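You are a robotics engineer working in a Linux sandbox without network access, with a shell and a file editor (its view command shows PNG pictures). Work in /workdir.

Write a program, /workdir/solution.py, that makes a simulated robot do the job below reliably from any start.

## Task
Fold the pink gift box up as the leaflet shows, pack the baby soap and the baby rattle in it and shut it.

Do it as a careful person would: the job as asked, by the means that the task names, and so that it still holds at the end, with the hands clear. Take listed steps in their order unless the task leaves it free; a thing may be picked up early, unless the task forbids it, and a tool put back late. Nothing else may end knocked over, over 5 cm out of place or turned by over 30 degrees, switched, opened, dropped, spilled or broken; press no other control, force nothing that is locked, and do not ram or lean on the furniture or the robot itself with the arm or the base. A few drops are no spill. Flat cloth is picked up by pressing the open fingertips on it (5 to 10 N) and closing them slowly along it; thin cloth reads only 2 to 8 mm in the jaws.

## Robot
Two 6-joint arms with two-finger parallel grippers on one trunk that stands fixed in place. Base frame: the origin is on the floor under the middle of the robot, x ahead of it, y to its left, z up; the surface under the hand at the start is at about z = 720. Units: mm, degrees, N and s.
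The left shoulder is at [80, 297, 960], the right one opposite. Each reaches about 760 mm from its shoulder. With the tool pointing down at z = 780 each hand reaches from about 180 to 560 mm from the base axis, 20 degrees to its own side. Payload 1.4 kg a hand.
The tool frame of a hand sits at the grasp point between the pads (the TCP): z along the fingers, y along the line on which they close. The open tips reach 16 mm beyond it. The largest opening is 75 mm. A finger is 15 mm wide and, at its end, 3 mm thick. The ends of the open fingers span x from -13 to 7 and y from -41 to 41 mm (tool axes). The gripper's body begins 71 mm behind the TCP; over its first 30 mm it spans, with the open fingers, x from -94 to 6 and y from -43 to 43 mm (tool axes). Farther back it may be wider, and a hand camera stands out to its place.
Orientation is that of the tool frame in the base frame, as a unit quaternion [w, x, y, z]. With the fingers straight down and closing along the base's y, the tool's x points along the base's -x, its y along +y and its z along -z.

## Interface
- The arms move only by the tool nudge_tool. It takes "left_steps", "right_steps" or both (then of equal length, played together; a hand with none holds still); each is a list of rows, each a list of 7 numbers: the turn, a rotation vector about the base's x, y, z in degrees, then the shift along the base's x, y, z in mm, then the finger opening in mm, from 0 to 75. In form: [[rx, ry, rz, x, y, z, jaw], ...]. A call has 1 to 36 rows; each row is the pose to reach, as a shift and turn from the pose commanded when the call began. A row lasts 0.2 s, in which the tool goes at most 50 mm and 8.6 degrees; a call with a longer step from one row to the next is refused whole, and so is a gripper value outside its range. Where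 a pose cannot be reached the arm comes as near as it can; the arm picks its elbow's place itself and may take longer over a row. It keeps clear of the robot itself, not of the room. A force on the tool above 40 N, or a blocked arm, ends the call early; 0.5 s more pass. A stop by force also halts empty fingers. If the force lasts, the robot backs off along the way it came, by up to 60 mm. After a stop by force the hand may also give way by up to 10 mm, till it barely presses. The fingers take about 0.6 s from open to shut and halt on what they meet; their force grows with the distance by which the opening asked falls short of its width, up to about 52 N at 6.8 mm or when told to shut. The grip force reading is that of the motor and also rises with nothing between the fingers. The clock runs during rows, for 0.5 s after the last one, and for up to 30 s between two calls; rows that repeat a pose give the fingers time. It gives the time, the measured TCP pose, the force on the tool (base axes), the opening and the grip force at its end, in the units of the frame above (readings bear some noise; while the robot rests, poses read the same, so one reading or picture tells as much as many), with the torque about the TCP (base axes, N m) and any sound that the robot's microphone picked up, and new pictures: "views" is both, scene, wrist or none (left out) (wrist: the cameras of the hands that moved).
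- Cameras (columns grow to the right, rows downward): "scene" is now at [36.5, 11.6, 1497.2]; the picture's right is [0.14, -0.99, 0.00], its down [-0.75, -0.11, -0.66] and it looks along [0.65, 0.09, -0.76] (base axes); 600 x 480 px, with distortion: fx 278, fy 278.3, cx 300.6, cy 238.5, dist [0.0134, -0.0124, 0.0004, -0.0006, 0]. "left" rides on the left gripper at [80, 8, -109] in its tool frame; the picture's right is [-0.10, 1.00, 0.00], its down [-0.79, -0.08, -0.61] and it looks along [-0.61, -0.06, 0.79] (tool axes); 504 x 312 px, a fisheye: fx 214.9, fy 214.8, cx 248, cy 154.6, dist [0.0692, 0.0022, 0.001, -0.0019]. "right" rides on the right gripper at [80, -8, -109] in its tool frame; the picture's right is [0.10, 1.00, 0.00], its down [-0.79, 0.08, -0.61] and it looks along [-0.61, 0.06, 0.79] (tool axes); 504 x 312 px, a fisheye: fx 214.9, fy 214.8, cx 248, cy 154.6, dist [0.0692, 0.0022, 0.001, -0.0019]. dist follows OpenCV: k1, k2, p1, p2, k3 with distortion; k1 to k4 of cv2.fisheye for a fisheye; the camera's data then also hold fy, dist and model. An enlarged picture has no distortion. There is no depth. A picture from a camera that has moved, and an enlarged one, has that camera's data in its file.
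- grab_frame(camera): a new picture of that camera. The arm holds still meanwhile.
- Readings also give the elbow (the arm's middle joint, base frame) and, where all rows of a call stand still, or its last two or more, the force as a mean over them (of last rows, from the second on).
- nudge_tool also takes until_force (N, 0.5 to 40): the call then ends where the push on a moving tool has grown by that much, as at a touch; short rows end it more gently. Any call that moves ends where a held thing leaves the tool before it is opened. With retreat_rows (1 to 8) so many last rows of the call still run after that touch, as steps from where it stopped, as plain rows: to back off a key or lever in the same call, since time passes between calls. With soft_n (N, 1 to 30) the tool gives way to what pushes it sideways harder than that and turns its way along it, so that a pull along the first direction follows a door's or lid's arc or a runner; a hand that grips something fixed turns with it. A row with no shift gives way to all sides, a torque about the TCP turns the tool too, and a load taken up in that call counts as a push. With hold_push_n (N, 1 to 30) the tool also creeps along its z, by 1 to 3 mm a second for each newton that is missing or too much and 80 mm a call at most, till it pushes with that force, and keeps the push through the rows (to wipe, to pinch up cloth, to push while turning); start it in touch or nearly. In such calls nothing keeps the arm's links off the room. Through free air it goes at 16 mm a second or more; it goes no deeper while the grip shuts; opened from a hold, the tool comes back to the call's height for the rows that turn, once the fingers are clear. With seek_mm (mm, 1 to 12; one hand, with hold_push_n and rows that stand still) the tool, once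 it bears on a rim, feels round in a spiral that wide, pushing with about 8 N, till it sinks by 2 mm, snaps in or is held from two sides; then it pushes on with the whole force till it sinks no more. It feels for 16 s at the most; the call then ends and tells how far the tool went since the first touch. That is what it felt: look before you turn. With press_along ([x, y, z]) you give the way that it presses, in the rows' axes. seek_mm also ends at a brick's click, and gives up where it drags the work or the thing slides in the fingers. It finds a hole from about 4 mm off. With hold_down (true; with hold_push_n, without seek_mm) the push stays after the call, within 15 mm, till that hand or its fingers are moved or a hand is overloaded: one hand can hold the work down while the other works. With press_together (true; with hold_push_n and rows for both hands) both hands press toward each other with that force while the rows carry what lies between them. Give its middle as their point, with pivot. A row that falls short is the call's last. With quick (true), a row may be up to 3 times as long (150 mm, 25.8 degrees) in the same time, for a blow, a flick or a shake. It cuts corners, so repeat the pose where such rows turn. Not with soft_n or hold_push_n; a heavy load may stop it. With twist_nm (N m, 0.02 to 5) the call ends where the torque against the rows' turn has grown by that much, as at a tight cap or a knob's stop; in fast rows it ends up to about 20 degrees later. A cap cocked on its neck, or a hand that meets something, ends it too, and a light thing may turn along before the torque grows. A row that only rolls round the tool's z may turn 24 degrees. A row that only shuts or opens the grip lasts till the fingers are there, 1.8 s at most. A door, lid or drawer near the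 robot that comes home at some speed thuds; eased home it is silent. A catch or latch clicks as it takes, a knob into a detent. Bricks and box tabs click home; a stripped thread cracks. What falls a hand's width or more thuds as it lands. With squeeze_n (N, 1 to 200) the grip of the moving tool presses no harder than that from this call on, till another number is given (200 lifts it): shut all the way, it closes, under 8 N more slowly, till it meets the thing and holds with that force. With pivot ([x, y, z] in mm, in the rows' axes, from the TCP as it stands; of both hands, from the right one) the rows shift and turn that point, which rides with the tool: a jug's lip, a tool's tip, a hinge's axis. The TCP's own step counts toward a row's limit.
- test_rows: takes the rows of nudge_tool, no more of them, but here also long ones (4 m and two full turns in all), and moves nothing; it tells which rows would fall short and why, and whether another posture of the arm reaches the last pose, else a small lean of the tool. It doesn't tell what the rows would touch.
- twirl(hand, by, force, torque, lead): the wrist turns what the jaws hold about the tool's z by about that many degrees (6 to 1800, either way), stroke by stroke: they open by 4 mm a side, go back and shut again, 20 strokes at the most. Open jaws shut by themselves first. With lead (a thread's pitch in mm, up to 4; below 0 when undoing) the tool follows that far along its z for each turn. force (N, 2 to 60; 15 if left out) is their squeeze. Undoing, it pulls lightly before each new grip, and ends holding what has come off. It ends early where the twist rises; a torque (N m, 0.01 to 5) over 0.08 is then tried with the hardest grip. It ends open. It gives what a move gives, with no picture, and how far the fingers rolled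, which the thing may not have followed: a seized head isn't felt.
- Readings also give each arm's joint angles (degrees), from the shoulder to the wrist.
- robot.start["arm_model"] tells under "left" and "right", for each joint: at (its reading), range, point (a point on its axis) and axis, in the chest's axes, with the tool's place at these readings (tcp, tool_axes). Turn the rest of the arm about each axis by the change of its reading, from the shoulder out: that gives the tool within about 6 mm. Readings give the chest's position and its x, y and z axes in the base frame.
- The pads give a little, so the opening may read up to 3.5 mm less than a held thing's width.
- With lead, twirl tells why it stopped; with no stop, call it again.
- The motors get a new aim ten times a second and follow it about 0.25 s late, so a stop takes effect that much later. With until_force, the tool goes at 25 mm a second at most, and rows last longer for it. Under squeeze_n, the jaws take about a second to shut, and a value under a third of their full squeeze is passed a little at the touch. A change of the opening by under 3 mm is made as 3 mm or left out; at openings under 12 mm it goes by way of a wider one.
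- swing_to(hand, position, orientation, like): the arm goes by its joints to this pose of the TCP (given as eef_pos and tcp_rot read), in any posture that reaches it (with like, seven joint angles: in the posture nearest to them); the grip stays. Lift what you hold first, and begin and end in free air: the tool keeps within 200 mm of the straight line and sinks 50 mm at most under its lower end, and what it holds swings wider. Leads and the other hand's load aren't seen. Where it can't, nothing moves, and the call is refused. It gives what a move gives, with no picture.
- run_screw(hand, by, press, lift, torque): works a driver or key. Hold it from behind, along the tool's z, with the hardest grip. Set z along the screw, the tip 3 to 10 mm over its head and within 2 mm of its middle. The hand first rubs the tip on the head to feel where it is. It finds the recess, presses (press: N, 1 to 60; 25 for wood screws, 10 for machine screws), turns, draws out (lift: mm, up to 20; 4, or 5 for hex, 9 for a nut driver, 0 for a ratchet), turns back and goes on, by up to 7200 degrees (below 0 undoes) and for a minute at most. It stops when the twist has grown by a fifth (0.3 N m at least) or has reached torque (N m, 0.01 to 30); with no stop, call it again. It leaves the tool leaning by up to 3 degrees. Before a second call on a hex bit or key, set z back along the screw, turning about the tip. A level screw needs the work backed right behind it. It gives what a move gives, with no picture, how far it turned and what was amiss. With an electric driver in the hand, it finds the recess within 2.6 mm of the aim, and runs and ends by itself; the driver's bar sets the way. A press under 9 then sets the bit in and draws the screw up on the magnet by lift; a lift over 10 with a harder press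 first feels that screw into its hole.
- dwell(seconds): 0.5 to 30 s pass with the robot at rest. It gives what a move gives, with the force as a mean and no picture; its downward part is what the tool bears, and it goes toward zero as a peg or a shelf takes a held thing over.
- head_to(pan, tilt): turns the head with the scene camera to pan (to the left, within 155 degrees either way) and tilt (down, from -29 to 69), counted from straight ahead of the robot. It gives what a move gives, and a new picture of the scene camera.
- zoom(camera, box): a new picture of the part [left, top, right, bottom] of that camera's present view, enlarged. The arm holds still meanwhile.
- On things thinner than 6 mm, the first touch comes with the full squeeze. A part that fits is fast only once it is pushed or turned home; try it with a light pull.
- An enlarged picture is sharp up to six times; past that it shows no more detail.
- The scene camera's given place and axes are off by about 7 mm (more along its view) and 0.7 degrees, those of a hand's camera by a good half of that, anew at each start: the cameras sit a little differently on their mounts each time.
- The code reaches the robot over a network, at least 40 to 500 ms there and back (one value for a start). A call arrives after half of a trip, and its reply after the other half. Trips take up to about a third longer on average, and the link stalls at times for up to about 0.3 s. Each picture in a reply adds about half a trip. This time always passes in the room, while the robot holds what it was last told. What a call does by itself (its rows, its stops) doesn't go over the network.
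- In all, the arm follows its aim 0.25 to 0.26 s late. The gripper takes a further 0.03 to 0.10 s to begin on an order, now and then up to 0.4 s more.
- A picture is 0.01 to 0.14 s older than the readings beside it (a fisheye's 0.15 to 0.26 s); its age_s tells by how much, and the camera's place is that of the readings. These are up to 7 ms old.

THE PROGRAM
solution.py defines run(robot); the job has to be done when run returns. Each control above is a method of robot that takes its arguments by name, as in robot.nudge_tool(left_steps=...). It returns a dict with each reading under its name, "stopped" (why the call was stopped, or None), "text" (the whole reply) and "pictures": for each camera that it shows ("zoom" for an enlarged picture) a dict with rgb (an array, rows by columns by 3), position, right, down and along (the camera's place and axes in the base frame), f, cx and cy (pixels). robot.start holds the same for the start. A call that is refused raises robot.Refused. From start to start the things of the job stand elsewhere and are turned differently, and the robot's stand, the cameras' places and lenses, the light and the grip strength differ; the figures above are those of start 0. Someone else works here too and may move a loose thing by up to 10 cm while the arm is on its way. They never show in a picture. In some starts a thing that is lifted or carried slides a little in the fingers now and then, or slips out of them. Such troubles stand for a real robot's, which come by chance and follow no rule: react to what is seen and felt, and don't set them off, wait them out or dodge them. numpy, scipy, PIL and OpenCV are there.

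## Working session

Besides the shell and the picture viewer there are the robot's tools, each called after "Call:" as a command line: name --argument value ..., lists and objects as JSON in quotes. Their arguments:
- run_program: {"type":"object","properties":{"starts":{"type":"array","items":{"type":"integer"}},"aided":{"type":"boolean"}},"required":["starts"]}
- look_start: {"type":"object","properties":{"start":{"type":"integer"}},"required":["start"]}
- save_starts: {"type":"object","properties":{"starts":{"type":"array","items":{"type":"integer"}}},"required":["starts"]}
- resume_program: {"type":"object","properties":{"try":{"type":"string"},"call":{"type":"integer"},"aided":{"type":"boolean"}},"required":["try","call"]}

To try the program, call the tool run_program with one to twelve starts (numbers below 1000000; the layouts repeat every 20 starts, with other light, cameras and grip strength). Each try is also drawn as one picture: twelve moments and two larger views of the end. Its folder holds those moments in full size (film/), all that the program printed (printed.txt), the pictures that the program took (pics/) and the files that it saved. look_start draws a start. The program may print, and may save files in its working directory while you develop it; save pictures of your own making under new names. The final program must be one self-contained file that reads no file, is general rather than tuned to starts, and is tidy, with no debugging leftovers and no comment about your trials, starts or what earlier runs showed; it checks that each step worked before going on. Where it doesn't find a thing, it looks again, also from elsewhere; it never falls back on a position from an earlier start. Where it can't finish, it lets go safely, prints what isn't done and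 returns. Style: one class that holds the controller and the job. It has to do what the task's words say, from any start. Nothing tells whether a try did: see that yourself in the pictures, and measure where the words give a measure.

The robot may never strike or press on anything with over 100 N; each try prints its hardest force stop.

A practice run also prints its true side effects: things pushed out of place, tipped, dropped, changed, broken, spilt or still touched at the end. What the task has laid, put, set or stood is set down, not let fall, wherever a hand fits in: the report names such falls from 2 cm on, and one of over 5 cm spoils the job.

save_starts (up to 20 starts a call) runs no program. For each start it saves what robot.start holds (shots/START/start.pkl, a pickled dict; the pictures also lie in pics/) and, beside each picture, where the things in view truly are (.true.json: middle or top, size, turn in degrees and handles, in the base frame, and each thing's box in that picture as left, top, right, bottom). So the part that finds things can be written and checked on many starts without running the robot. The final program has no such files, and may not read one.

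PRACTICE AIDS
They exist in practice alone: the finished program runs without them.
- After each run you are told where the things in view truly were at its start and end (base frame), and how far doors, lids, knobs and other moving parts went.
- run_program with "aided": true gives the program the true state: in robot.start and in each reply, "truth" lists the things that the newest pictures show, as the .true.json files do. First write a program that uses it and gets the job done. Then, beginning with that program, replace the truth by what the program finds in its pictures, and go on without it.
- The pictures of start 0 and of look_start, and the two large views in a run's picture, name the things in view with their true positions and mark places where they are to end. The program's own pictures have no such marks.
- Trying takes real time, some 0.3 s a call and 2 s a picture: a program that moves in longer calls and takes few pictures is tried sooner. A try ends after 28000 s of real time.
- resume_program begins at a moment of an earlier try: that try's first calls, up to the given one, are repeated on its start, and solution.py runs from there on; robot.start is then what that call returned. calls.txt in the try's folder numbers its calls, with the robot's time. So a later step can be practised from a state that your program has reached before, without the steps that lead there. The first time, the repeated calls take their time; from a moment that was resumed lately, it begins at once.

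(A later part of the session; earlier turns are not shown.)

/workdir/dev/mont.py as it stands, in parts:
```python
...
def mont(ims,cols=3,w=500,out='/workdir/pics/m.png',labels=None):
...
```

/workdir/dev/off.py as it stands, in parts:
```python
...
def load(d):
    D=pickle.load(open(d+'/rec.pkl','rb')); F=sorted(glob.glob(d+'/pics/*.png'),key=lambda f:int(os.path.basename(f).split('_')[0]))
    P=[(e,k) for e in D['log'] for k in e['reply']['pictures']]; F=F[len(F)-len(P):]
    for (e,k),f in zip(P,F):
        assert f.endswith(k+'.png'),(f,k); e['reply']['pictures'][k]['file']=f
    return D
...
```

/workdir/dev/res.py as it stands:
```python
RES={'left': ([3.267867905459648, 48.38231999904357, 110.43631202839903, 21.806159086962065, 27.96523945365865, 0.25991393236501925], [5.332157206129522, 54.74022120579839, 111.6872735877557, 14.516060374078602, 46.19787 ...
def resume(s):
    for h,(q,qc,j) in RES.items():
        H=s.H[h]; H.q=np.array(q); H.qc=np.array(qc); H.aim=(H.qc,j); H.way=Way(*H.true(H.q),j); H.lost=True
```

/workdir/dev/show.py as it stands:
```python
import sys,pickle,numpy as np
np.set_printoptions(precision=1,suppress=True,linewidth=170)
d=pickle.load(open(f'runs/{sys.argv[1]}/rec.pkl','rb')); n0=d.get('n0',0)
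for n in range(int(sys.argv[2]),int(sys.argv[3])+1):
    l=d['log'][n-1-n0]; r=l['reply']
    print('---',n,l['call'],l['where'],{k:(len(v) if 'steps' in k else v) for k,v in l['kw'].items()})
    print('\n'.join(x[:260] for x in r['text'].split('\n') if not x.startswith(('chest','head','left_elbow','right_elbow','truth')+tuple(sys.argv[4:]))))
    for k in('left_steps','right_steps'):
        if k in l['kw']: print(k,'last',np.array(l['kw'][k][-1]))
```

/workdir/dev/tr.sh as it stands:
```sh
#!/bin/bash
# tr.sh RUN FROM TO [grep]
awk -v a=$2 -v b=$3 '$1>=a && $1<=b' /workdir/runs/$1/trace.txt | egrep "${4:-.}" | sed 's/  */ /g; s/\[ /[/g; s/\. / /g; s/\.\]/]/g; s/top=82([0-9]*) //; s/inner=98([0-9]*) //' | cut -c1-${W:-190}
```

```bash
cd /workdir; for r in 050_start6; do egrep "FIND|PLAN|TROUBLE" runs/$r/trace.txt | head -20 | cut -c1-220; done; echo; for r in 050_start13 050_start16; do echo == $r; egrep -n "FIND|PLAN|TROUBLE" runs/$r/trace.txt | cut -c1-220 | head -40; done
```

```text
41 FIND locate:1231 baby soap scene True [ 596.   83. -104.] err [ 44.5 -95.6 -16. ] true [534. 178. 729. -88.   0.]
42 PLAN baby soap (50, array([ -0. , -23.5,  19.6]), array([ 17.3, -17.3,  88.8]), array([442.5, 385. , -90. ]), array([ 0.,  0., 32.]))
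46 FIND pick_up:1307 baby soap left False [ 596.   83. -104.] err  true [534. 178. 729. -88.   0.]
48 FIND locate:1231 baby soap scene True [ 596.   83. -104.] err [ 44.5 -95.6 -16. ] true [534. 178. 729. -88.   0.]
49 PLAN baby soap (50, array([ -0. , -23.5,  19.6]), array([ 17.3, -17.3,  88.8]), array([442.5, 385. , -90. ]), array([ 0.,  0., 32.]))
53 FIND pick_up:1307 baby soap left False [ 596.   83. -104.] err  true [534. 178. 729. -88.   0.]
55 FIND locate:1231 baby soap scene True [ 596.   83. -104.] err [ 44.5 -95.6 -16. ] true [534. 178. 729. -88.   0.]
56 PLAN baby soap (50, array([ -0. , -23.5,  19.6]), array([ 17.3, -17.3,  88.8]), array([442.5, 385. , -90. ]), array([ 0.,  0., 32.]))
60 FIND pick_up:1307 baby soap left False [ 596.   83. -104.] err  true [534. 178. 729. -88.   0.]
62 FIND locate:1231 baby soap scene True [ 596.   83. -104.] err [ 44.5 -95.6 -16. ] true [534. 178. 729. -88.   0.]
63 PLAN baby soap (50, array([ -0. , -23.5,  19.6]), array([ 17.3, -17.3,  88.8]), array([442.5, 385. , -90. ]), array([ 0.,  0., 32.]))
67 FIND pick_up:1307 baby soap left False [ 596.   83. -104.] err  true [534. 178. 729. -88.   0.]
69 FIND locate:1231 baby soap scene True [ 596.   83. -104.] err [ 44.5 -95.6 -16. ] true [534. 178. 729. -88.   0.]
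70 PLAN baby soap (50, array([ -0. , -23.5,  19.6]), array([ 17.3, -17.3,  88.8]), array([442.5, 385. , -90. ]), array([ 0.,  0., 32.]))
74 FIND pick_up:1307 baby soap left False [ 596.   83. -104.] err  true [534. 178. 729. -88.   0.]
75 TROUBLE RuntimeError('the baby soap is still in the way') ['make_room:1460']
80 FIND locate:1231 baby soap scene True [ 596.   83. -104.] err [ 44.5 -95.6 -16. ] true [534. 178. 729. -88.   0.]
81 PLAN baby soap (50, array([ -0. , -23.5,  19.6]), array([ 17.3, -17.3,  88.8]), array([442.5, 385. , -90. ]), array([ 0.,  0., 32.]))
85 FIND pick_up:1307 baby soap left False [ 596.   83. -104.] err  true [534. 178. 729. -88.   0.]
87 FIND locate:1231 baby soap scene True [ 596.   83. -104.] err [ 44.5 -95.6 -16. ] true [534. 178. 729. -88.   0.]

== 050_start13
1:41 FIND locate:1231 baby soap scene True [616. 186.  72.] err [-0.3 -0.1 -1. ] true [633. 181. 729.  73.   0.]
2:42 PLAN baby soap (50, array([  0. , -11.5,  19.6]), array([-17.3, -17.3, -88.8]), array([383.5, 391. ,  90. ]), array([ 0.,  0., 32.]))
5:46 FIND pick_up:1307 baby soap left True [615. 186.  73.] err [-1.3 -0.1  0. ] true [633. 181. 729.  73.   0.]
22:63 FIND locate:1231 baby soap scene True [381.5 386.   88. ] err [-2.  -2.3 -1. ] true [401. 388. 729.  89.   0.]
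23:64 FIND locate:1231 baby rattle scene True [ 622. -390.  123.] err [2.7 2.  9. ] true [ 644. -381.  729.  114.    0.]
472:759 FIND locate:1231 baby soap scene True [381.5 386.   88. ] err [-2.  -2.3 -1. ] true [401. 388. 729.  89.   0.]
473:760 FIND locate:1231 baby rattle scene True [ 623. -390.  109.] err [ 3.7  2.  -5. ] true [ 644. -381.  729.  114.    0.]
474:760 PLAN baby soap (50, array([ -2.5, -14.8,  24. ]), array([ -0.8, -14.9, -88.8]), array([412.7,  59.1, 360.7]), array([ 0. ,  0. , 77.5]))
477:764 FIND pick_up:1307 baby soap left True [382.5 388.   89. ] err [-1.  -0.3  0. ] true [401. 388. 729.  89.   0.]
495:783 FIND locate:1231 baby soap scene True [407.7  54.1   1. ] err [ 3.3 -0.4 -1. ] true [405.  37. 732.   2.   0.]
496:784 FIND locate:1231 baby rattle scene True [ 623. -390.  109.] err [ 3.7  2.  -5. ] true [ 644. -381.  729.  114.    0.]
497:784 PLAN baby rattle None
498:785 PLAN baby rattle (52, array([ 0. ,  6. , 19.6]), array([-17.3, -17.3, -88.8]), array([ 370., -391.,   90.]), array([ 0.,  0., 32.]))
501:789 FIND pick_up:1307 baby rattle right True [ 622. -391.  114.] err [2.7 1.  0. ] true [ 644. -381.  729.  114.    0.]
519:808 FIND locate:1231 baby soap scene True [406.7  55.1   2. ] err [2.3 0.6 0. ] true [405.  37. 732.   2.   0.]
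520:809 FIND locate:1231 baby rattle scene True [ 370. -386.   86.] err [ 4.   1.1 -2. ] true [ 393. -388.  729.   88.    0.]
521:809 PLAN baby rattle (52, array([-2.1, -1.4, 23.3]), array([  8.3,  -4.3, -54.9]), array([337.7,  61.7, 380.7]), array([  0. ,   0. , 186.5]))
524:813 FIND pick_up:1307 baby rattle right True [ 368. -386.   87.] err [ 2.   1.1 -1. ] true [ 393. -388.  729.   88.    0.]
542:832 FIND locate:1231 baby soap scene True [407.7  54.1   1. ] err [ 3.3 -0.4 -1. ] true [405.  37. 732.   2.   0.]
543:833 FIND locate:1231 baby rattle scene True [342.7  51.7  19. ] err [2. 0. 1.] true [349.  26. 732.  18.   0.]
544:833 PLAN baby rattle (52, array([-2.1, -1.4, 23.3]), array([  8.3,  -4.3, -54.9]), array([337.7,  61.7, 380.7]), array([ 0. ,  0. , 77.5]))
547:837 FIND pick_up:1307 baby rattle right False [342.7  51.7  19. ] err  true [410. 168. 732. -17.   0.]
550:842 TROUBLE RuntimeError('the box is not to be seen as it should be') ['pack:1539', 'looked:1674', 'look:761']
556:850 TROUBLE RuntimeError('the box is not to be seen as it should be') ['pack:1539', 'looked:1674', 'look:761']
562:858 TROUBLE RuntimeError('the box is not to be seen as it should be') ['pack:1539', 'looked:1674', 'look:761']
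568:866 TROUBLE RuntimeError('the box is not to be seen as it should be') ['pack:1539', 'looked:1674', 'look:761']
574:874 TROUBLE RuntimeError('the box is not to be seen as it should be') ['pack:1539', 'looked:1674', 'look:761']
== 050_start16
1:41 FIND locate:1231 baby soap scene True [ 473.  354. -125.] err [-3.  -0.5  2. ] true [ 462.  365.  729. -127.    0.]
2:42 FIND locate:1231 baby rattle scene True [ 470. -214.  131.] err [ 0.4  1.8 -3. ] true [ 489. -197.  729.  134.    0.]
3:43 PLAN baby rattle (14, array([  0. , -45.2,  19.3]), array([ -7.9,  -7.9, -89.8]), array([ 370., -391.,   90.]), array([ 0.,  0., 32.]))
6:47 FIND pick_up:1307 baby rattle right True [ 470. -215.  133.] err [ 0.4  0.8 -1. ] true [ 489. -197.  729.  134.    0.]
23:64 FIND locate:1231 baby rattle scene True [ 371. -391.   88.] err [ 2.  2. -2.] true [ 396. -393.  729.   90.    0.]
500:815 FIND locate:1231 baby soap scene True [ 472.  353. -127.] err [-4.  -1.5  0. ] true [ 462.  365.  729. -127.    0.]
501:816 FIND locate:1231 baby rattle scene True [ 369. -392.   88.] err [ 0.  1. -2.] true [ 396. -393.  729.   90.    0.]
502:816 PLAN baby soap (50, array([  2.5, -20.2,  24. ]), array([14.9, -0.8, 90.3]), array([411.6,  23.3, 180.1]), array([ 0. ,  0. , 77.5]))
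505:820 FIND pick_up:1307 baby soap left True [ 469.  353. -127.] err [-7.  -1.5  0. ] true [ 462.  365.  729. -127.    0.]
523:839 FIND locate:1231 baby soap scene True [ 404.6   16.3 -177. ] err [-0.7 -1.2  2. ] true [ 405.   35.  732. -179.    0.]
524:840 FIND locate:1231 baby rattle scene True [ 369. -392.   88.] err [ 0.  1. -2.] true [ 396. -393.  729.   90.    0.]
525:840 PLAN baby rattle (52, array([-2.1, -1.4, 23.3]), array([  8.3,  -4.3, -54.9]), array([336.5,  61.6, 380.1]), array([  0. ,   0. , 186.1]))
528:844 FIND pick_up:1307 baby rattle right True [ 369. -393.   90.] err [0. 0. 0.] true [ 396. -393.  729.   90.    0.]
546:863 FIND locate:1231 baby soap scene True [ 404.6   16.3 -178. ] err [-0.7 -1.2  1. ] true [ 405.   35.  732. -179.    0.]
547:864 FIND locate:1231 baby rattle scene True [339.5  54.6  19. ] err [-1.1 -1.1  1. ] true [349.  30. 732.  18.   0.]
548:864 PLAN baby rattle (52, array([-2.1, -1.4, 23.3]), array([  8.3,  -4.3, -54.9]), array([336.4,  61.5, 380.1]), array([ 0. ,  0. , 77.5]))
551:868 FIND pick_up:1307 baby rattle right True [334.5  90.6   2. ] err [-2.5  0.6  2. ] true [337.  63. 732.   0.   0.]
554:874 FIND locate:1231 baby soap scene True [392.6  30.3 164. ] err [ 0.1 -0.8 -1. ] true [397.  48. 732. 165.   0.]
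555:875 FIND locate:1231 baby rattle scene True [337.5  85.6   4. ] err [-1.5 -0.4  2. ] true [340.  59. 732.   2.   0.]
556:875 PLAN baby rattle (52, array([-2.1, -1.4, 23.3]), array([  8.3,  -4.3, -54.9]), array([341. ,  96. , 361.9]), array([ 0. ,  0. , 77.5]))
559:879 FIND pick_up:1307 baby rattle right False [337.5  85.6   4. ] err  true [391. 230. 732. -25.   0.]
562:885 FIND locate:1231 baby soap scene False [392.6  30.3 164. ] err  true [438. 193. 732. 139.   0.]
563:886 FIND locate:1231 baby soap scene True [424. 180. 139.] err [-2.5  0.2  0. ] true [438. 193. 732. 139.   0.]
564:887 FIND locate:1231 baby rattle scene False [337.5  85.6   4. ] err  true [391. 230. 732. -24.   0.]
565:888 FIND locate:1231 baby rattle scene False [337.5  85.6   4. ] err  true [391. 230. 732. -24.   0.]
566:889 FIND locate:1231 baby rattle scene True [399. 252. -22.] err [-3.  -2.7  2. ] true [391. 230. 732. -24.   0.]
567:889 PLAN baby rattle None
568:890 PLAN baby rattle None
569:890 TROUBLE RuntimeError('the baby rattle is out of reach') ['pack:1545', 'carry:1343']
575:899 FIND locate:1231 baby soap scene True [425. 180. 140.] err [-1.5  0.2  1. ] true [438. 193. 732. 139.   0.]
576:900 FIND locate:1231 baby rattle scene True [400. 254. -23.] err [-2.  -0.7  1. ] true [391. 230. 732. -24.   0.]
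577:900 PLAN baby rattle None
578:901 PLAN baby rattle None
579:901 TROUBLE RuntimeError('the baby rattle is out of reach') ['pack:1545', 'carry:1343']
585:910 FIND locate:1231 baby soap scene True [425. 180. 140.] err [-1.5  0.2  1. ] true [438. 193. 732. 139.   0.]
586:911 FIND locate:1231 baby rattle scene True [399. 254. -23.] err [-3.  -0.7  1. ] true [391. 230. 732. -24.   0.]
587:911 PLAN baby rattle None
588:912 PLAN baby rattle None
589:912 TROUBLE RuntimeError('the baby rattle is out of reach') ['pack:1545', 'carry:1343']
595:921 FIND locate:1231 baby soap scene True [425. 180. 140.] err [-1.5  0.2  1. ] true [438. 193. 732. 139.   0.]
```

```bash
cd /workdir; ls runs/050_start6 runs/050_start6/pics | head -50; nproc; free -g; df -h /workdir | tail -1; cat dev/off.py dev/mkres2.py dev/rec.py
```

```text
runs/050_start6:
calls.txt
film
film.png
pics
printed.txt
rec.pkl
solution.py
trace.txt

runs/050_start6/pics:
000_left.json
000_left.png
000_right.json
000_right.png
000_scene.json
000_scene.png
005_scene.json
005_scene.png
007_scene.json
007_scene.png
008_zoom.json
008_zoom.png
011_zoom.json
011_zoom.png
013_left.json
013_left.png
016_zoom.json
016_zoom.png
017_left.json
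017_left.png
021_zoom.json
021_zoom.png
022_left.json
022_left.png
026_left.json
026_left.png
031_zoom.json
031_zoom.png
032_right.json
032_right.png
036_zoom.json
036_zoom.png
037_right.json
037_right.png
041_zoom.json
041_zoom.png
042_right.json
042_right.png
046_right.json
2
               total        used        free      shared  buff/cache   available
Mem:               3           0           3           0           0           3
Swap:              0           0           0
/dev/vda        252G  2.6G   79G   4% /
# offline helpers: load(run dir) -> rec with rgb attached
import pickle,glob,os,sys,numpy as np,cv2
sys.path.insert(0,'/workdir/dev'); from mont import mont
np.set_printoptions(precision=2,suppress=True,linewidth=190)
def source(*extra):
    return ''.join(open(f).read() for f in sorted(glob.glob('/workdir/src/*.py'))+list(extra))
exec(compile(source(),'src','exec'))
def load(d):
    D=pickle.load(open(d+'/rec.pkl','rb')); F=sorted(glob.glob(d+'/pics/*.png'),key=lambda f:int(os.path.basename(f).split('_')[0]))
    P=[(e,k) for e in D['log'] for k in e['reply']['pictures']]; F=F[len(F)-len(P):]
    for (e,k),f in zip(P,F):
        assert f.endswith(k+'.png'),(f,k); e['reply']['pictures'][k]['file']=f
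    return D
def pic(e):
    p=dict(list(e['reply']['pictures'].values())[0]); p['rgb']=cv2.imread(p['file'])[...,::-1].copy(); return p
class Stub:
    Refused=KeyError
    def __init__(s,start): s.start=start
def restore(s,st):
    import copy; st=copy.deepcopy(st)
    for k,v in st.items():
        if k=='hands':
            for h,d in zip(s.hands,v): vars(h).update(d)
        elif k=='overview': s.overview=SimpleNamespace(**v,pink=np.zeros((480,600)))
        elif k=='places':
            for t,p in zip(s.things,v): t.place=p
        else: setattr(s,k,v)
    return s
def jobof(D,st=None): return restore(GiftBoxJob(Stub(D['start'])),st or D['end'])
def camof(s,D,i):
    e=D['log'][i]; p=pic(e); name=e['kw'].get('camera','scene'); hand={'left':s.left,'right':s.right}.get(name)
    s.reply=[x for x in D['log'][:i+1] if 'left_opening' in x['reply']][-1]['reply']
    if hand:
        hand.sent=e['state']['hands'][hand.side<0]['sent']; P,R=s.felt_pose(hand); P,R=P+R@hand.mount[0],R@hand.mount[1]
    else: P,R=p['position']+s.head_shift,s.head_turn@squared_up([p[k] for k in('right','down','along')])
    return s.developed(p,P,R,hand)
"""python3 dev/mkres2.py RUNDIR CALL -> dev/res.py (state after that call)"""
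import sys,pickle,base64,zlib
d=pickle.load(open(f'runs/{sys.argv[1]}/rec.pkl','rb')); n=int(sys.argv[2])-d.get('n0',0); log=d['log']
st=dict(log[n]['state'] if n<len(log) else d['end']); st['hands']=log[n-1]['state']['hands']
print(log[n-1]['call'],log[n-1]['where'],log[n-1]['reply'].get('stopped'),log[n-1]['true'])
blob=base64.b64encode(zlib.compress(pickle.dumps(dict(state=st,true=log[n-1]['true'],n=int(sys.argv[2]),reply=[l['reply'] for l in log[:n] if 'left_opening' in l['reply']][-1])))).decode()
open('dev/res.py','w').write(f'''
RES={blob!r}
def run(robot):
    import base64,zlib
    d=pickle.loads(zlib.decompress(base64.b64decode(RES))); st=d['state']
    r=Rec(robot); r.true={{**d['true'],**r.true}}; r.n=d['n']; s=Dev.__new__(Dev); r.job=s
    s.robot=r; s.reply={{**d['reply'],**robot.start}}
    s.left,s.right=s.hands=tuple(SimpleNamespace(**h,views=[]) for h in st.pop('hands'))
    s.overview=SimpleNamespace(**st.pop('overview'),pink=np.zeros((480,600))); s.things=[SimpleNamespace(**{{**t,'outline':rim(np.array(mirrored(t['outline']),float))}},hand=h,place=p) for t,h,p in zip((SOAP,RATTLE),s.hands,st.pop('places'))]; vars(s).update(st)
    try: job(s,r)
    except Exception as e: print('FAIL',r.n,repr(e),[f'{{x.name}}:{{x.lineno}}' for x in traceback.extract_tb(e.__traceback__)][1:])
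    finally: pickle.dump(dict(log=r.log,n0=d['n'],end=s.state()),open('rec.pkl','wb'))
''')


import pickle, copy, traceback
np.set_printoptions(precision=1, suppress=True, linewidth=170)
TN={'inner wall':'inner','wall top':'top','front wall':'front','right front ear':'right front ear','left front ear':'left front ear','right side':'right side','left side':'left side','back wall':'back','right back ear':'right back ear','left back ear':'left back ear','lid':'lid','right lid wing':'right wing','left lid wing':'left wing','lid flap':'flap'}
class Rec:
    def __init__(s,robot): s._r=robot; s.start=robot.start; s.Refused=robot.Refused; s.log=[]; s.true={}; s.job=None; s.note(robot.start); s.n=0
    def note(s,r):
        for t in r.get('truth') or []:
            if t['name']=='pink gift box': s.true['place']=np.array([*t['centre'][:2],t['yaw']]); s.true['tilt']=t['tilt']
            elif t['name'][14:] in TN: s.true[TN[t['name'][14:]]]=t['now']
            elif t['name'].startswith('baby'): s.true[t['name'][5:]]=np.array([*t['centre'],t['yaw'],t['tilt']])
    def __getattr__(s,k):
        def f(**kw):
            before=s.job.state() if s.job else None
            r=getattr(s._r,k)(**kw); s.note(r); s.n+=1
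            q={a:b for a,b in r.items() if a not in('pictures','truth')}
            q['pictures']={a:{x:y for x,y in b.items() if x!='rgb'} for a,b in (r.get('pictures') or {}).items()}
            s.log.append(dict(call=k,kw=kw,reply=q,true=dict(s.true),state=before,where=[x.name for x in traceback.extract_stack()[:-1] if x.filename==__FILE__][2:]))
            odd=[l for l in r['text'].split('\n') if l.startswith(('heard','stopped','Stopped')) or 'out of reach' in l]
            if odd or r.get('stopped'): print('NOTE',s.n,r.get('time_s'),(r.get('stopped') or '')[:90],[o[:150] for o in odd])
            return r
        return f
__FILE__=Rec.note.__code__.co_filename
class Dev(GiftBoxJob):
    def state(s):
        d={k:v for k,v in vars(s).items() if k not in('robot','reply','hands','left','right','overview','things') and not callable(v)}
        d['hands']=[{k:v for k,v in vars(h).items() if k!='views'} for h in s.hands]
        d['places']=[t.place for t in s.things]
        if hasattr(s,'overview'): d['overview']=dict(p=s.overview.p,R=s.overview.R,lens={k:v for k,v in s.overview.lens.items() if k!='rgb'})
        return copy.deepcopy(d)
def run(robot):
    r=Rec(robot); s=Dev(r); r.job=s
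    try: job(s,r)
    except BaseException as e: print('FAIL',r.n,repr(e),[f'{x.name}:{x.lineno}' for x in traceback.extract_tb(e.__traceback__)][1:])
    finally: pickle.dump(dict(log=r.log,start={k:v for k,v in robot.start.items()},end=s.state(),views=[h.views for h in s.hands]),open('rec.pkl','wb'))
```

```bash
cd /workdir; W=200 dev/tr.sh 050_start13 759 840; python3 dev/show.py 050_start13 828 830 | cut -c1-400 | head -40
```

```text
759 FIND locate:1231 baby soap scene True [381.5 386 88 ] err [-2 -2.3 -1 ] true [401 388 729 89 0]
760 FIND locate:1231 baby rattle scene True [623 -390 109] err [3.7 2 -5 ] true [644 -381 729 114 0]
760 PLAN baby soap (50, array([-2.5, -14.8, 24 ]), array([-0.8, -14.9, -88.8]), array([412.7, 59.1, 360.7]), array([0 , 0 , 77.5]))
761 1369 pick_up:1304 l [2 -365 138][4 -290 127] j75 g0 F[-1 0 2] [376 41 -180] 
762 1370 pick_up:1305 l [0 -365 119][1 -290 107] j75 g0 F[0 0 3] [376 41 -180] 
764 FIND pick_up:1307 baby soap left True [382.5 388 89 ] err [-1 -0.3 0 ] true [401 388 729 89 0]
765 1373 pick_up:1310 l [-21 -381 73][-20 -306 61] j75 g0 F[4 1 1] [376 41 -180] 
766 1375 touch_down:1295 l [-20 -383 17][-19 -307 6] j75 g0 F[1 0 2] [376 41 -180] 
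767 1376 touch_down:1296 l [-19 -382 12][-19 -308 1] j74 g0 F[1 0 13] [376 41 -180] 
768 1378 pick_up:1314 l [-19 -383 11][-19 -307 1] j75 g0 F[1 0 -2] [376 41 -180] 
769 1381 pick_up:1315 l [-20 -371 10][-20 -319 3] j51 g7 F[0 0 1] [376 41 -180] 
770 1382 pick_up:1316 l [-20 -371 10][-20 -319 3] j51 g7 F[-1 -1 0] [376 41 -180] 
771 1384 pick_up:1319 l [-25 -372 24][-25 -320 17] j51 g7 F[1 0 -4] [376 41 -180] 
772 1386 pick_up:1320 l [-26 -371 87][-26 -319 79] j51 g8 F[1 0 -4] [376 41 -180] 
773 1390 put_down:1330 l [-57 0 86][-5 2 78] j51 g7 F[5 -5 0] [376 41 -180] 
774 1392 touch_down:1295 l [-54 -2 18][-2 -1 11] j51 g7 F[-1 0 1] [376 41 -180] 
775 1394 touch_down:1296 l [-53 -1 13][-1 0 6] j51 g7 F[0 0 9] [376 41 -180] 
776 1395 put_down:1333 l [-55 -2 14][-3 -1 7] j51 g8 F[3 -2 5] [376 41 -180] 
777 1397 put_down:1335 l [-60 -2 14][3 -1 5] j62 g0 F[1 -2 3] [376 41 -180] 
778 1399 put_down:1336 l [-65 1 35][-3 3 26] j62 g0 F[1 0 -1] [376 41 -180] 
779 1401 put_down:1337 l [-66 2 90][-4 4 80] j62 g0 F[1 0 -3] [376 41 -180] 
780 1404 carry:1346 l [81 -421 205][83 -344 204] j75 g0 F[-3 -1 1] [376 41 -180] 
782 LOOK pack:1539 [1] err [1.9 0.2 0.7] 
783 FIND locate:1231 baby soap scene True [407.7 54.1 1 ] err [3.3 -0.4 -1 ] true [405 37 732 2 0]
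784 FIND locate:1231 baby rattle scene True [623 -390 109] err [3.7 2 -5 ] true [644 -381 729 114 0]
784 PLAN baby rattle None
785 PLAN baby rattle (52, array([0 , 6 , 19.6]), array([-17.3, -17.3, -88.8]), array([370., -391., 90]), array([0., 0., 32]))
786 1411 pick_up:1304 r [-1 409 133][-23 482 132] j75 g0 F[0 1 1] [376 41 -180] 
787 1415 pick_up:1305 r [-193 415 108][-216 488 109] j75 g0 F[8 -1 -1] [376 41 -180] 
789 FIND pick_up:1307 baby rattle right True [622 -391 114] err [2.7 1 0 ] true [644 -381 729 114 0]
790 1418 pick_up:1310 r [-233 407 77][-262 477 79] j75 g0 F[3 1 2] [376 41 -180] 
791 1420 touch_down:1295 r [-214 400 5][-244 470 4] j75 g0 F[5 -1 1] [376 41 -180] 
792 1421 touch_down:1296 r [-213 399 3][-244 469 1] j75 g0 F[9 -2 12] [376 41 -180] 
793 1423 pick_up:1314 r [-215 399 1][-246 469 0] j75 g0 F[-4 1 -2] [376 41 -180] 
794 1426 pick_up:1315 r [-224 410 1][-244 457 1] j50 g9 F[-3 1 -1] [376 41 -180] 
795 1427 pick_up:1316 r [-224 410 1][-244 457 1] j50 g9 F[-4 0 0] [376 41 -180] 
796 1429 pick_up:1319 r [-226 410 11][-246 457 11] j50 g8 F[0 0 -3] [376 41 -180] 
797 1430 pick_up:1320 r [-229 410 31][-250 457 31] j50 g9 F[0 0 -2] [376 41 -180] 
798 1435 put_down:1330 r [21 403 34][21 453 34] j49 g15 F[-2 0 -3] [376 41 -180] 
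799 1436 touch_down:1295 r [22 403 10][23 453 9] j49 g15 F[-1 0 2] [376 41 -180] 
800 1438 touch_down:1296 r [22 403 5][23 453 4] j49 g15 F[2 -1 12] [376 41 -180] 
801 1439 put_down:1333 r [22 403 5][22 453 4] j49 g16 F[3 -1 11] [376 41 -180] 
802 1441 put_down:1335 r [21 395 4][22 460 3] j64 g0 F[2 -1 12] [376 41 -180] 
803 1443 put_down:1336 r [9 399 29][10 465 29] j64 g0 F[0 -2 -3] [376 41 -180] 
804 1445 put_down:1337 r [9 402 75][11 467 75] j64 g0 F[-1 -1 -4] [376 41 -180] 
805 1448 carry:1346 r [92 422 206][93 498 207] j75 g0 F[1 -1 -2] [376 41 -180] 
807 LOOK pack:1539 [1] err [1.9 0.2 0.7] 
808 FIND locate:1231 baby soap scene True [406.7 55.1 2 ] err [2.3 0.6 0 ] true [405 37 732 2 0]
809 FIND locate:1231 baby rattle scene True [370 -386 86] err [4 1.1 -2 ] true [393 -388 729 88 0]
809 PLAN baby rattle (52, array([-2.1, -1.4, 23.3]), array([8.3, -4.3, -54.9]), array([337.7, 61.7, 380.7]), array([0 , 0 , 186.5]))
810 1454 pick_up:1304 r [32 397 198][-4 463 186] j75 g0 F[5 -1 -1] [376 41 -180] 
811 1455 pick_up:1305 r [35 396 199][-3 461 187] j75 g0 F[6 0 -2] [376 41 -180] 
813 FIND pick_up:1307 baby rattle right True [368 -386 87] err [2 1.1 -1 ] true [393 -388 729 88 0]
814 1459 pick_up:1310 r [41 395 73][3 460 60] j75 g0 F[0 1 2] [376 41 -180] 
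815 1461 touch_down:1295 r [40 395 20][1 459 7] j75 g0 F[-1 2 2] [376 41 -180] 
816 1462 touch_down:1296 r [37 397 13][-2 461 2] j75 g0 F[4 -1 13] [376 41 -180] 
817 1464 pick_up:1314 r [41 396 14][3 460 1] j75 g0 F[1 0 -2] [376 41 -180] 
818 1467 pick_up:1315 r [33 407 13][7 450 5] j50 g12 F[-1 0 0] [376 41 -180] 
819 1468 pick_up:1316 r [33 407 13][7 450 5] j50 g11 F[-1 0 0] [376 41 -180] 
820 1470 pick_up:1319 r [30 407 26][4 451 18] j50 g11 F[0 -1 -3] [376 41 -180] 
821 1474 pick_up:1320 r [27 408 195][0 451 188] j50 g11 F[1 0 -2] [376 41 -180] 
822 1480 put_down:1330 r [28 -37 195][56 6 188] j50 g11 F[5 5 -2] [376 41 -180] 
823 1484 touch_down:1295 r [29 -35 18][58 7 11] j50 g11 F[-1 0 2] [376 41 -180] 
824 1485 touch_down:1296 r [28 -36 15][57 6 7] j50 g10 F[0 0 11] [376 41 -180] 
825 1486 put_down:1333 r [28 -36 14][57 5 7] j50 g11 F[-1 1 -2] [376 41 -180] 
826 1489 put_down:1335 r [23 -41 15][61 11 6] j64 g0 F[1 2 -1] [376 41 -180] 
827 1491 put_down:1336 r [20 -44 35][57 8 26] j64 g0 F[1 0 -1] [376 41 -180] 
828 1493 put_down:1337 r [19 -47 195][56 5 184] j64 g0 F[1 1 -2] [376 41 -180] 
829 1498 carry:1346 r [92 419 206][95 495 207] j75 g0 F[-4 0 1] [376 41 -180] 
831 LOOK pack:1539 [1] err [1.9 0.2 0.7] 
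832 FIND locate:1231 baby soap scene True [407.7 54.1 1 ] err [3.3 -0.4 -1 ] true [405 37 732 2 0]
833 FIND locate:1231 baby rattle scene True [342.7 51.7 19 ] err [2 0 1] true [349 26 732 18 0]
833 PLAN baby rattle (52, array([-2.1, -1.4, 23.3]), array([8.3, -4.3, -54.9]), array([337.7, 61.7, 380.7]), array([0 , 0 , 77.5]))
834 1506 pick_up:1304 r [30 -18 141][73 44 131] j75 g0 F[5 5 0] [431 152 147] flap=75.5 back=36.4 eBL=84.5 eBR=84.2 
835 1508 pick_up:1305 r [31 -18 121][76 43 112] j75 g1 F[1 0 3] [442 164 145] flap=74.6 lid=-0.8 back=30.4 eBR=83 
837 FIND pick_up:1307 baby rattle right False [342.7 51.7 19 ] err true [410 168 732 -17 0]
838 1514 carry:1346 r [91 421 204][94 497 205] j75 g0 F[-4 1 1] [443 165 146] flap=60.8 
--- 828 nudge_tool ['run', 'pack', 'carry', 'put_down', 'go', 'wrapped', 'play', 'send'] {'right_steps': 11}
time_s: 1493.9
left_eef_pos: [283.1, 420.5, 941.2]
left_tcp_rot: [-0.019, -0.018, 1.0, 0.004]
left_ft_force: [0.7, 0.6, 0.3]
left_wrist_torque: [-0.02, 0.02, -0.02]
left_opening: 75.0
left_finger_force: 0.1
left_joint angles: [-23.8, 7.1, 0.0, 106.3, 68.5, 91.3, -21.8]
right_eef_pos: [342.9, 53.1, 927.5]
right_tcp_rot: [0.031, 0.312, 0.948, 0.056]
right_ft_force: [-1.0, -0.6, -2.5]
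right_wrist_torque: [0.02, -0.06, -0.02]
right_opening: 63.8
right_finger_force: 0.0
right_joint angles: [45.9, 35.6, 0.0, 69.9, 67.2, 90.5, 82.3]
right joints allow a turn about the tool's z of: [30.0, -210.0]
stops so far: 2
right_steps last [  0.5   0.5   0.5  -4.7  -6.1 160.5  64. ]
--- 829 nudge_tool ['run', 'pack', 'carry', 'park', 'swing', 'wrapped', 'play', 'send'] {'right_steps': 21}
time_s: 1498.8
left_eef_pos: [283.0, 420.5, 941.3]
left_tcp_rot: [-0.019, -0.018, 1.0, 0.004]
left_ft_force: [1.2, -0.3, 0.4]
left_wrist_torque: [0.03, -0.01, -0.01]
left_opening: 75.0
left_finger_force: 0.0
left_joint angles: [-23.8, 7.1, 0.0, 106.3, 68.5, 91.3, -21.7]
right_eef_pos: [285.5, -415.3, 943.4]
right_tcp_rot: [-0.035, 0.028, 0.999, -0.017]
right_ft_force: [4.1, -0.3, 0.7]
right_wrist_torque: [0.07, -0.05, -0.06]
right_opening: 74.9
right_finger_force: 0.1
right_joint angles: [-21.8, 8.2, 0.0, 104.9, 69.9, 93.2, -18.5]
right joints allow a turn about the tool's z of: [150.0, -100.0]
stops so far: 2
right_steps last [  -7.9    9.    34.9  -65.  -471.1   -0.2   75. ]
--- 830 dwell ['run', 'pack', 'looked', 'look', 'wrapped', 'wait'] {'seconds': 0.5}
time_s: 1500.0
```

```bash
cd /workdir; cat > dev/t40.py <<'E'
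import sys; sys.path.insert(0,'/workdir/dev')
from off import *
D=load('runs/050_start6')
for i,e in enumerate(D['log'][:50]):
    if e['reply']['pictures']: print(i+1,e['call'],e['kw'],[p['file'] for p in e['reply']['pictures'].values()])
E
python3 dev/t40.py | tail -4; cat dev/mont.py
```

```text
42 zoom {'camera': 'scene', 'box': [108, 200, 230, 297]} ['runs/050_start6/pics/049_zoom.png']
46 grab_frame {'camera': 'left'} ['runs/050_start6/pics/055_left.png']
48 zoom {'camera': 'scene', 'box': [225, 156, 325, 236]} ['runs/050_start6/pics/058_zoom.png']
49 zoom {'camera': 'scene', 'box': [108, 200, 230, 297]} ['runs/050_start6/pics/059_zoom.png']
import sys,glob,cv2,numpy as np
# usage: mont.py run idx... ; writes pics/m.png
def mont(ims,cols=3,w=500,out='/workdir/pics/m.png',labels=None):
    ims=[cv2.resize(i,(w,int(i.shape[0]*w/i.shape[1])),interpolation=cv2.INTER_AREA if i.shape[1]>w else cv2.INTER_CUBIC) for i in ims]
    rows=[]
    for k in range(0,len(ims),cols):
        h=max(i.shape[0] for i in ims[k:k+cols]); W=np.zeros((h,w*cols,3),np.uint8)
        for j,i in enumerate(ims[k:k+cols]):
            W[:i.shape[0],j*w:(j+1)*w]=i
            if labels: cv2.putText(W,str(labels[k+j]),(j*w+3,14),0,.5,(0,0,255),1)
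        rows.append(W)
    cv2.imwrite(out,np.vstack(rows))
if __name__=='__main__':
    run=sorted(glob.glob('/workdir/runs/*'))[-1] if sys.argv[1]=='l' else glob.glob('/workdir/runs/%03d*'%int(sys.argv[1]))[0]
    cols,w=int(sys.argv[2]),int(sys.argv[3]); fs=sorted(glob.glob(run+'/pics/*.png')); fs=[f for f in fs if '/000_' not in f]
    sel=[]
    for a in sys.argv[4:]:
        if ':' in a: sel+=fs[slice(*[int(x) if x else None for x in a.split(':')])]
        else: sel.append(fs[int(a)])
    sel=sel or fs
    mont([cv2.imread(f) for f in sel],cols,w,labels=[str(fs.index(f))+' '+f.split('/')[-1][:-4] for f in sel]); print(run,len(fs))
```

```bash
cd /workdir; python3 -c "
import sys,cv2; sys.path.insert(0,'dev'); from mont import mont
mont([cv2.imread('runs/050_start6/pics/'+f) for f in ('048_zoom.png','055_left.png')],2,600)"
```

```text
(no output)
```

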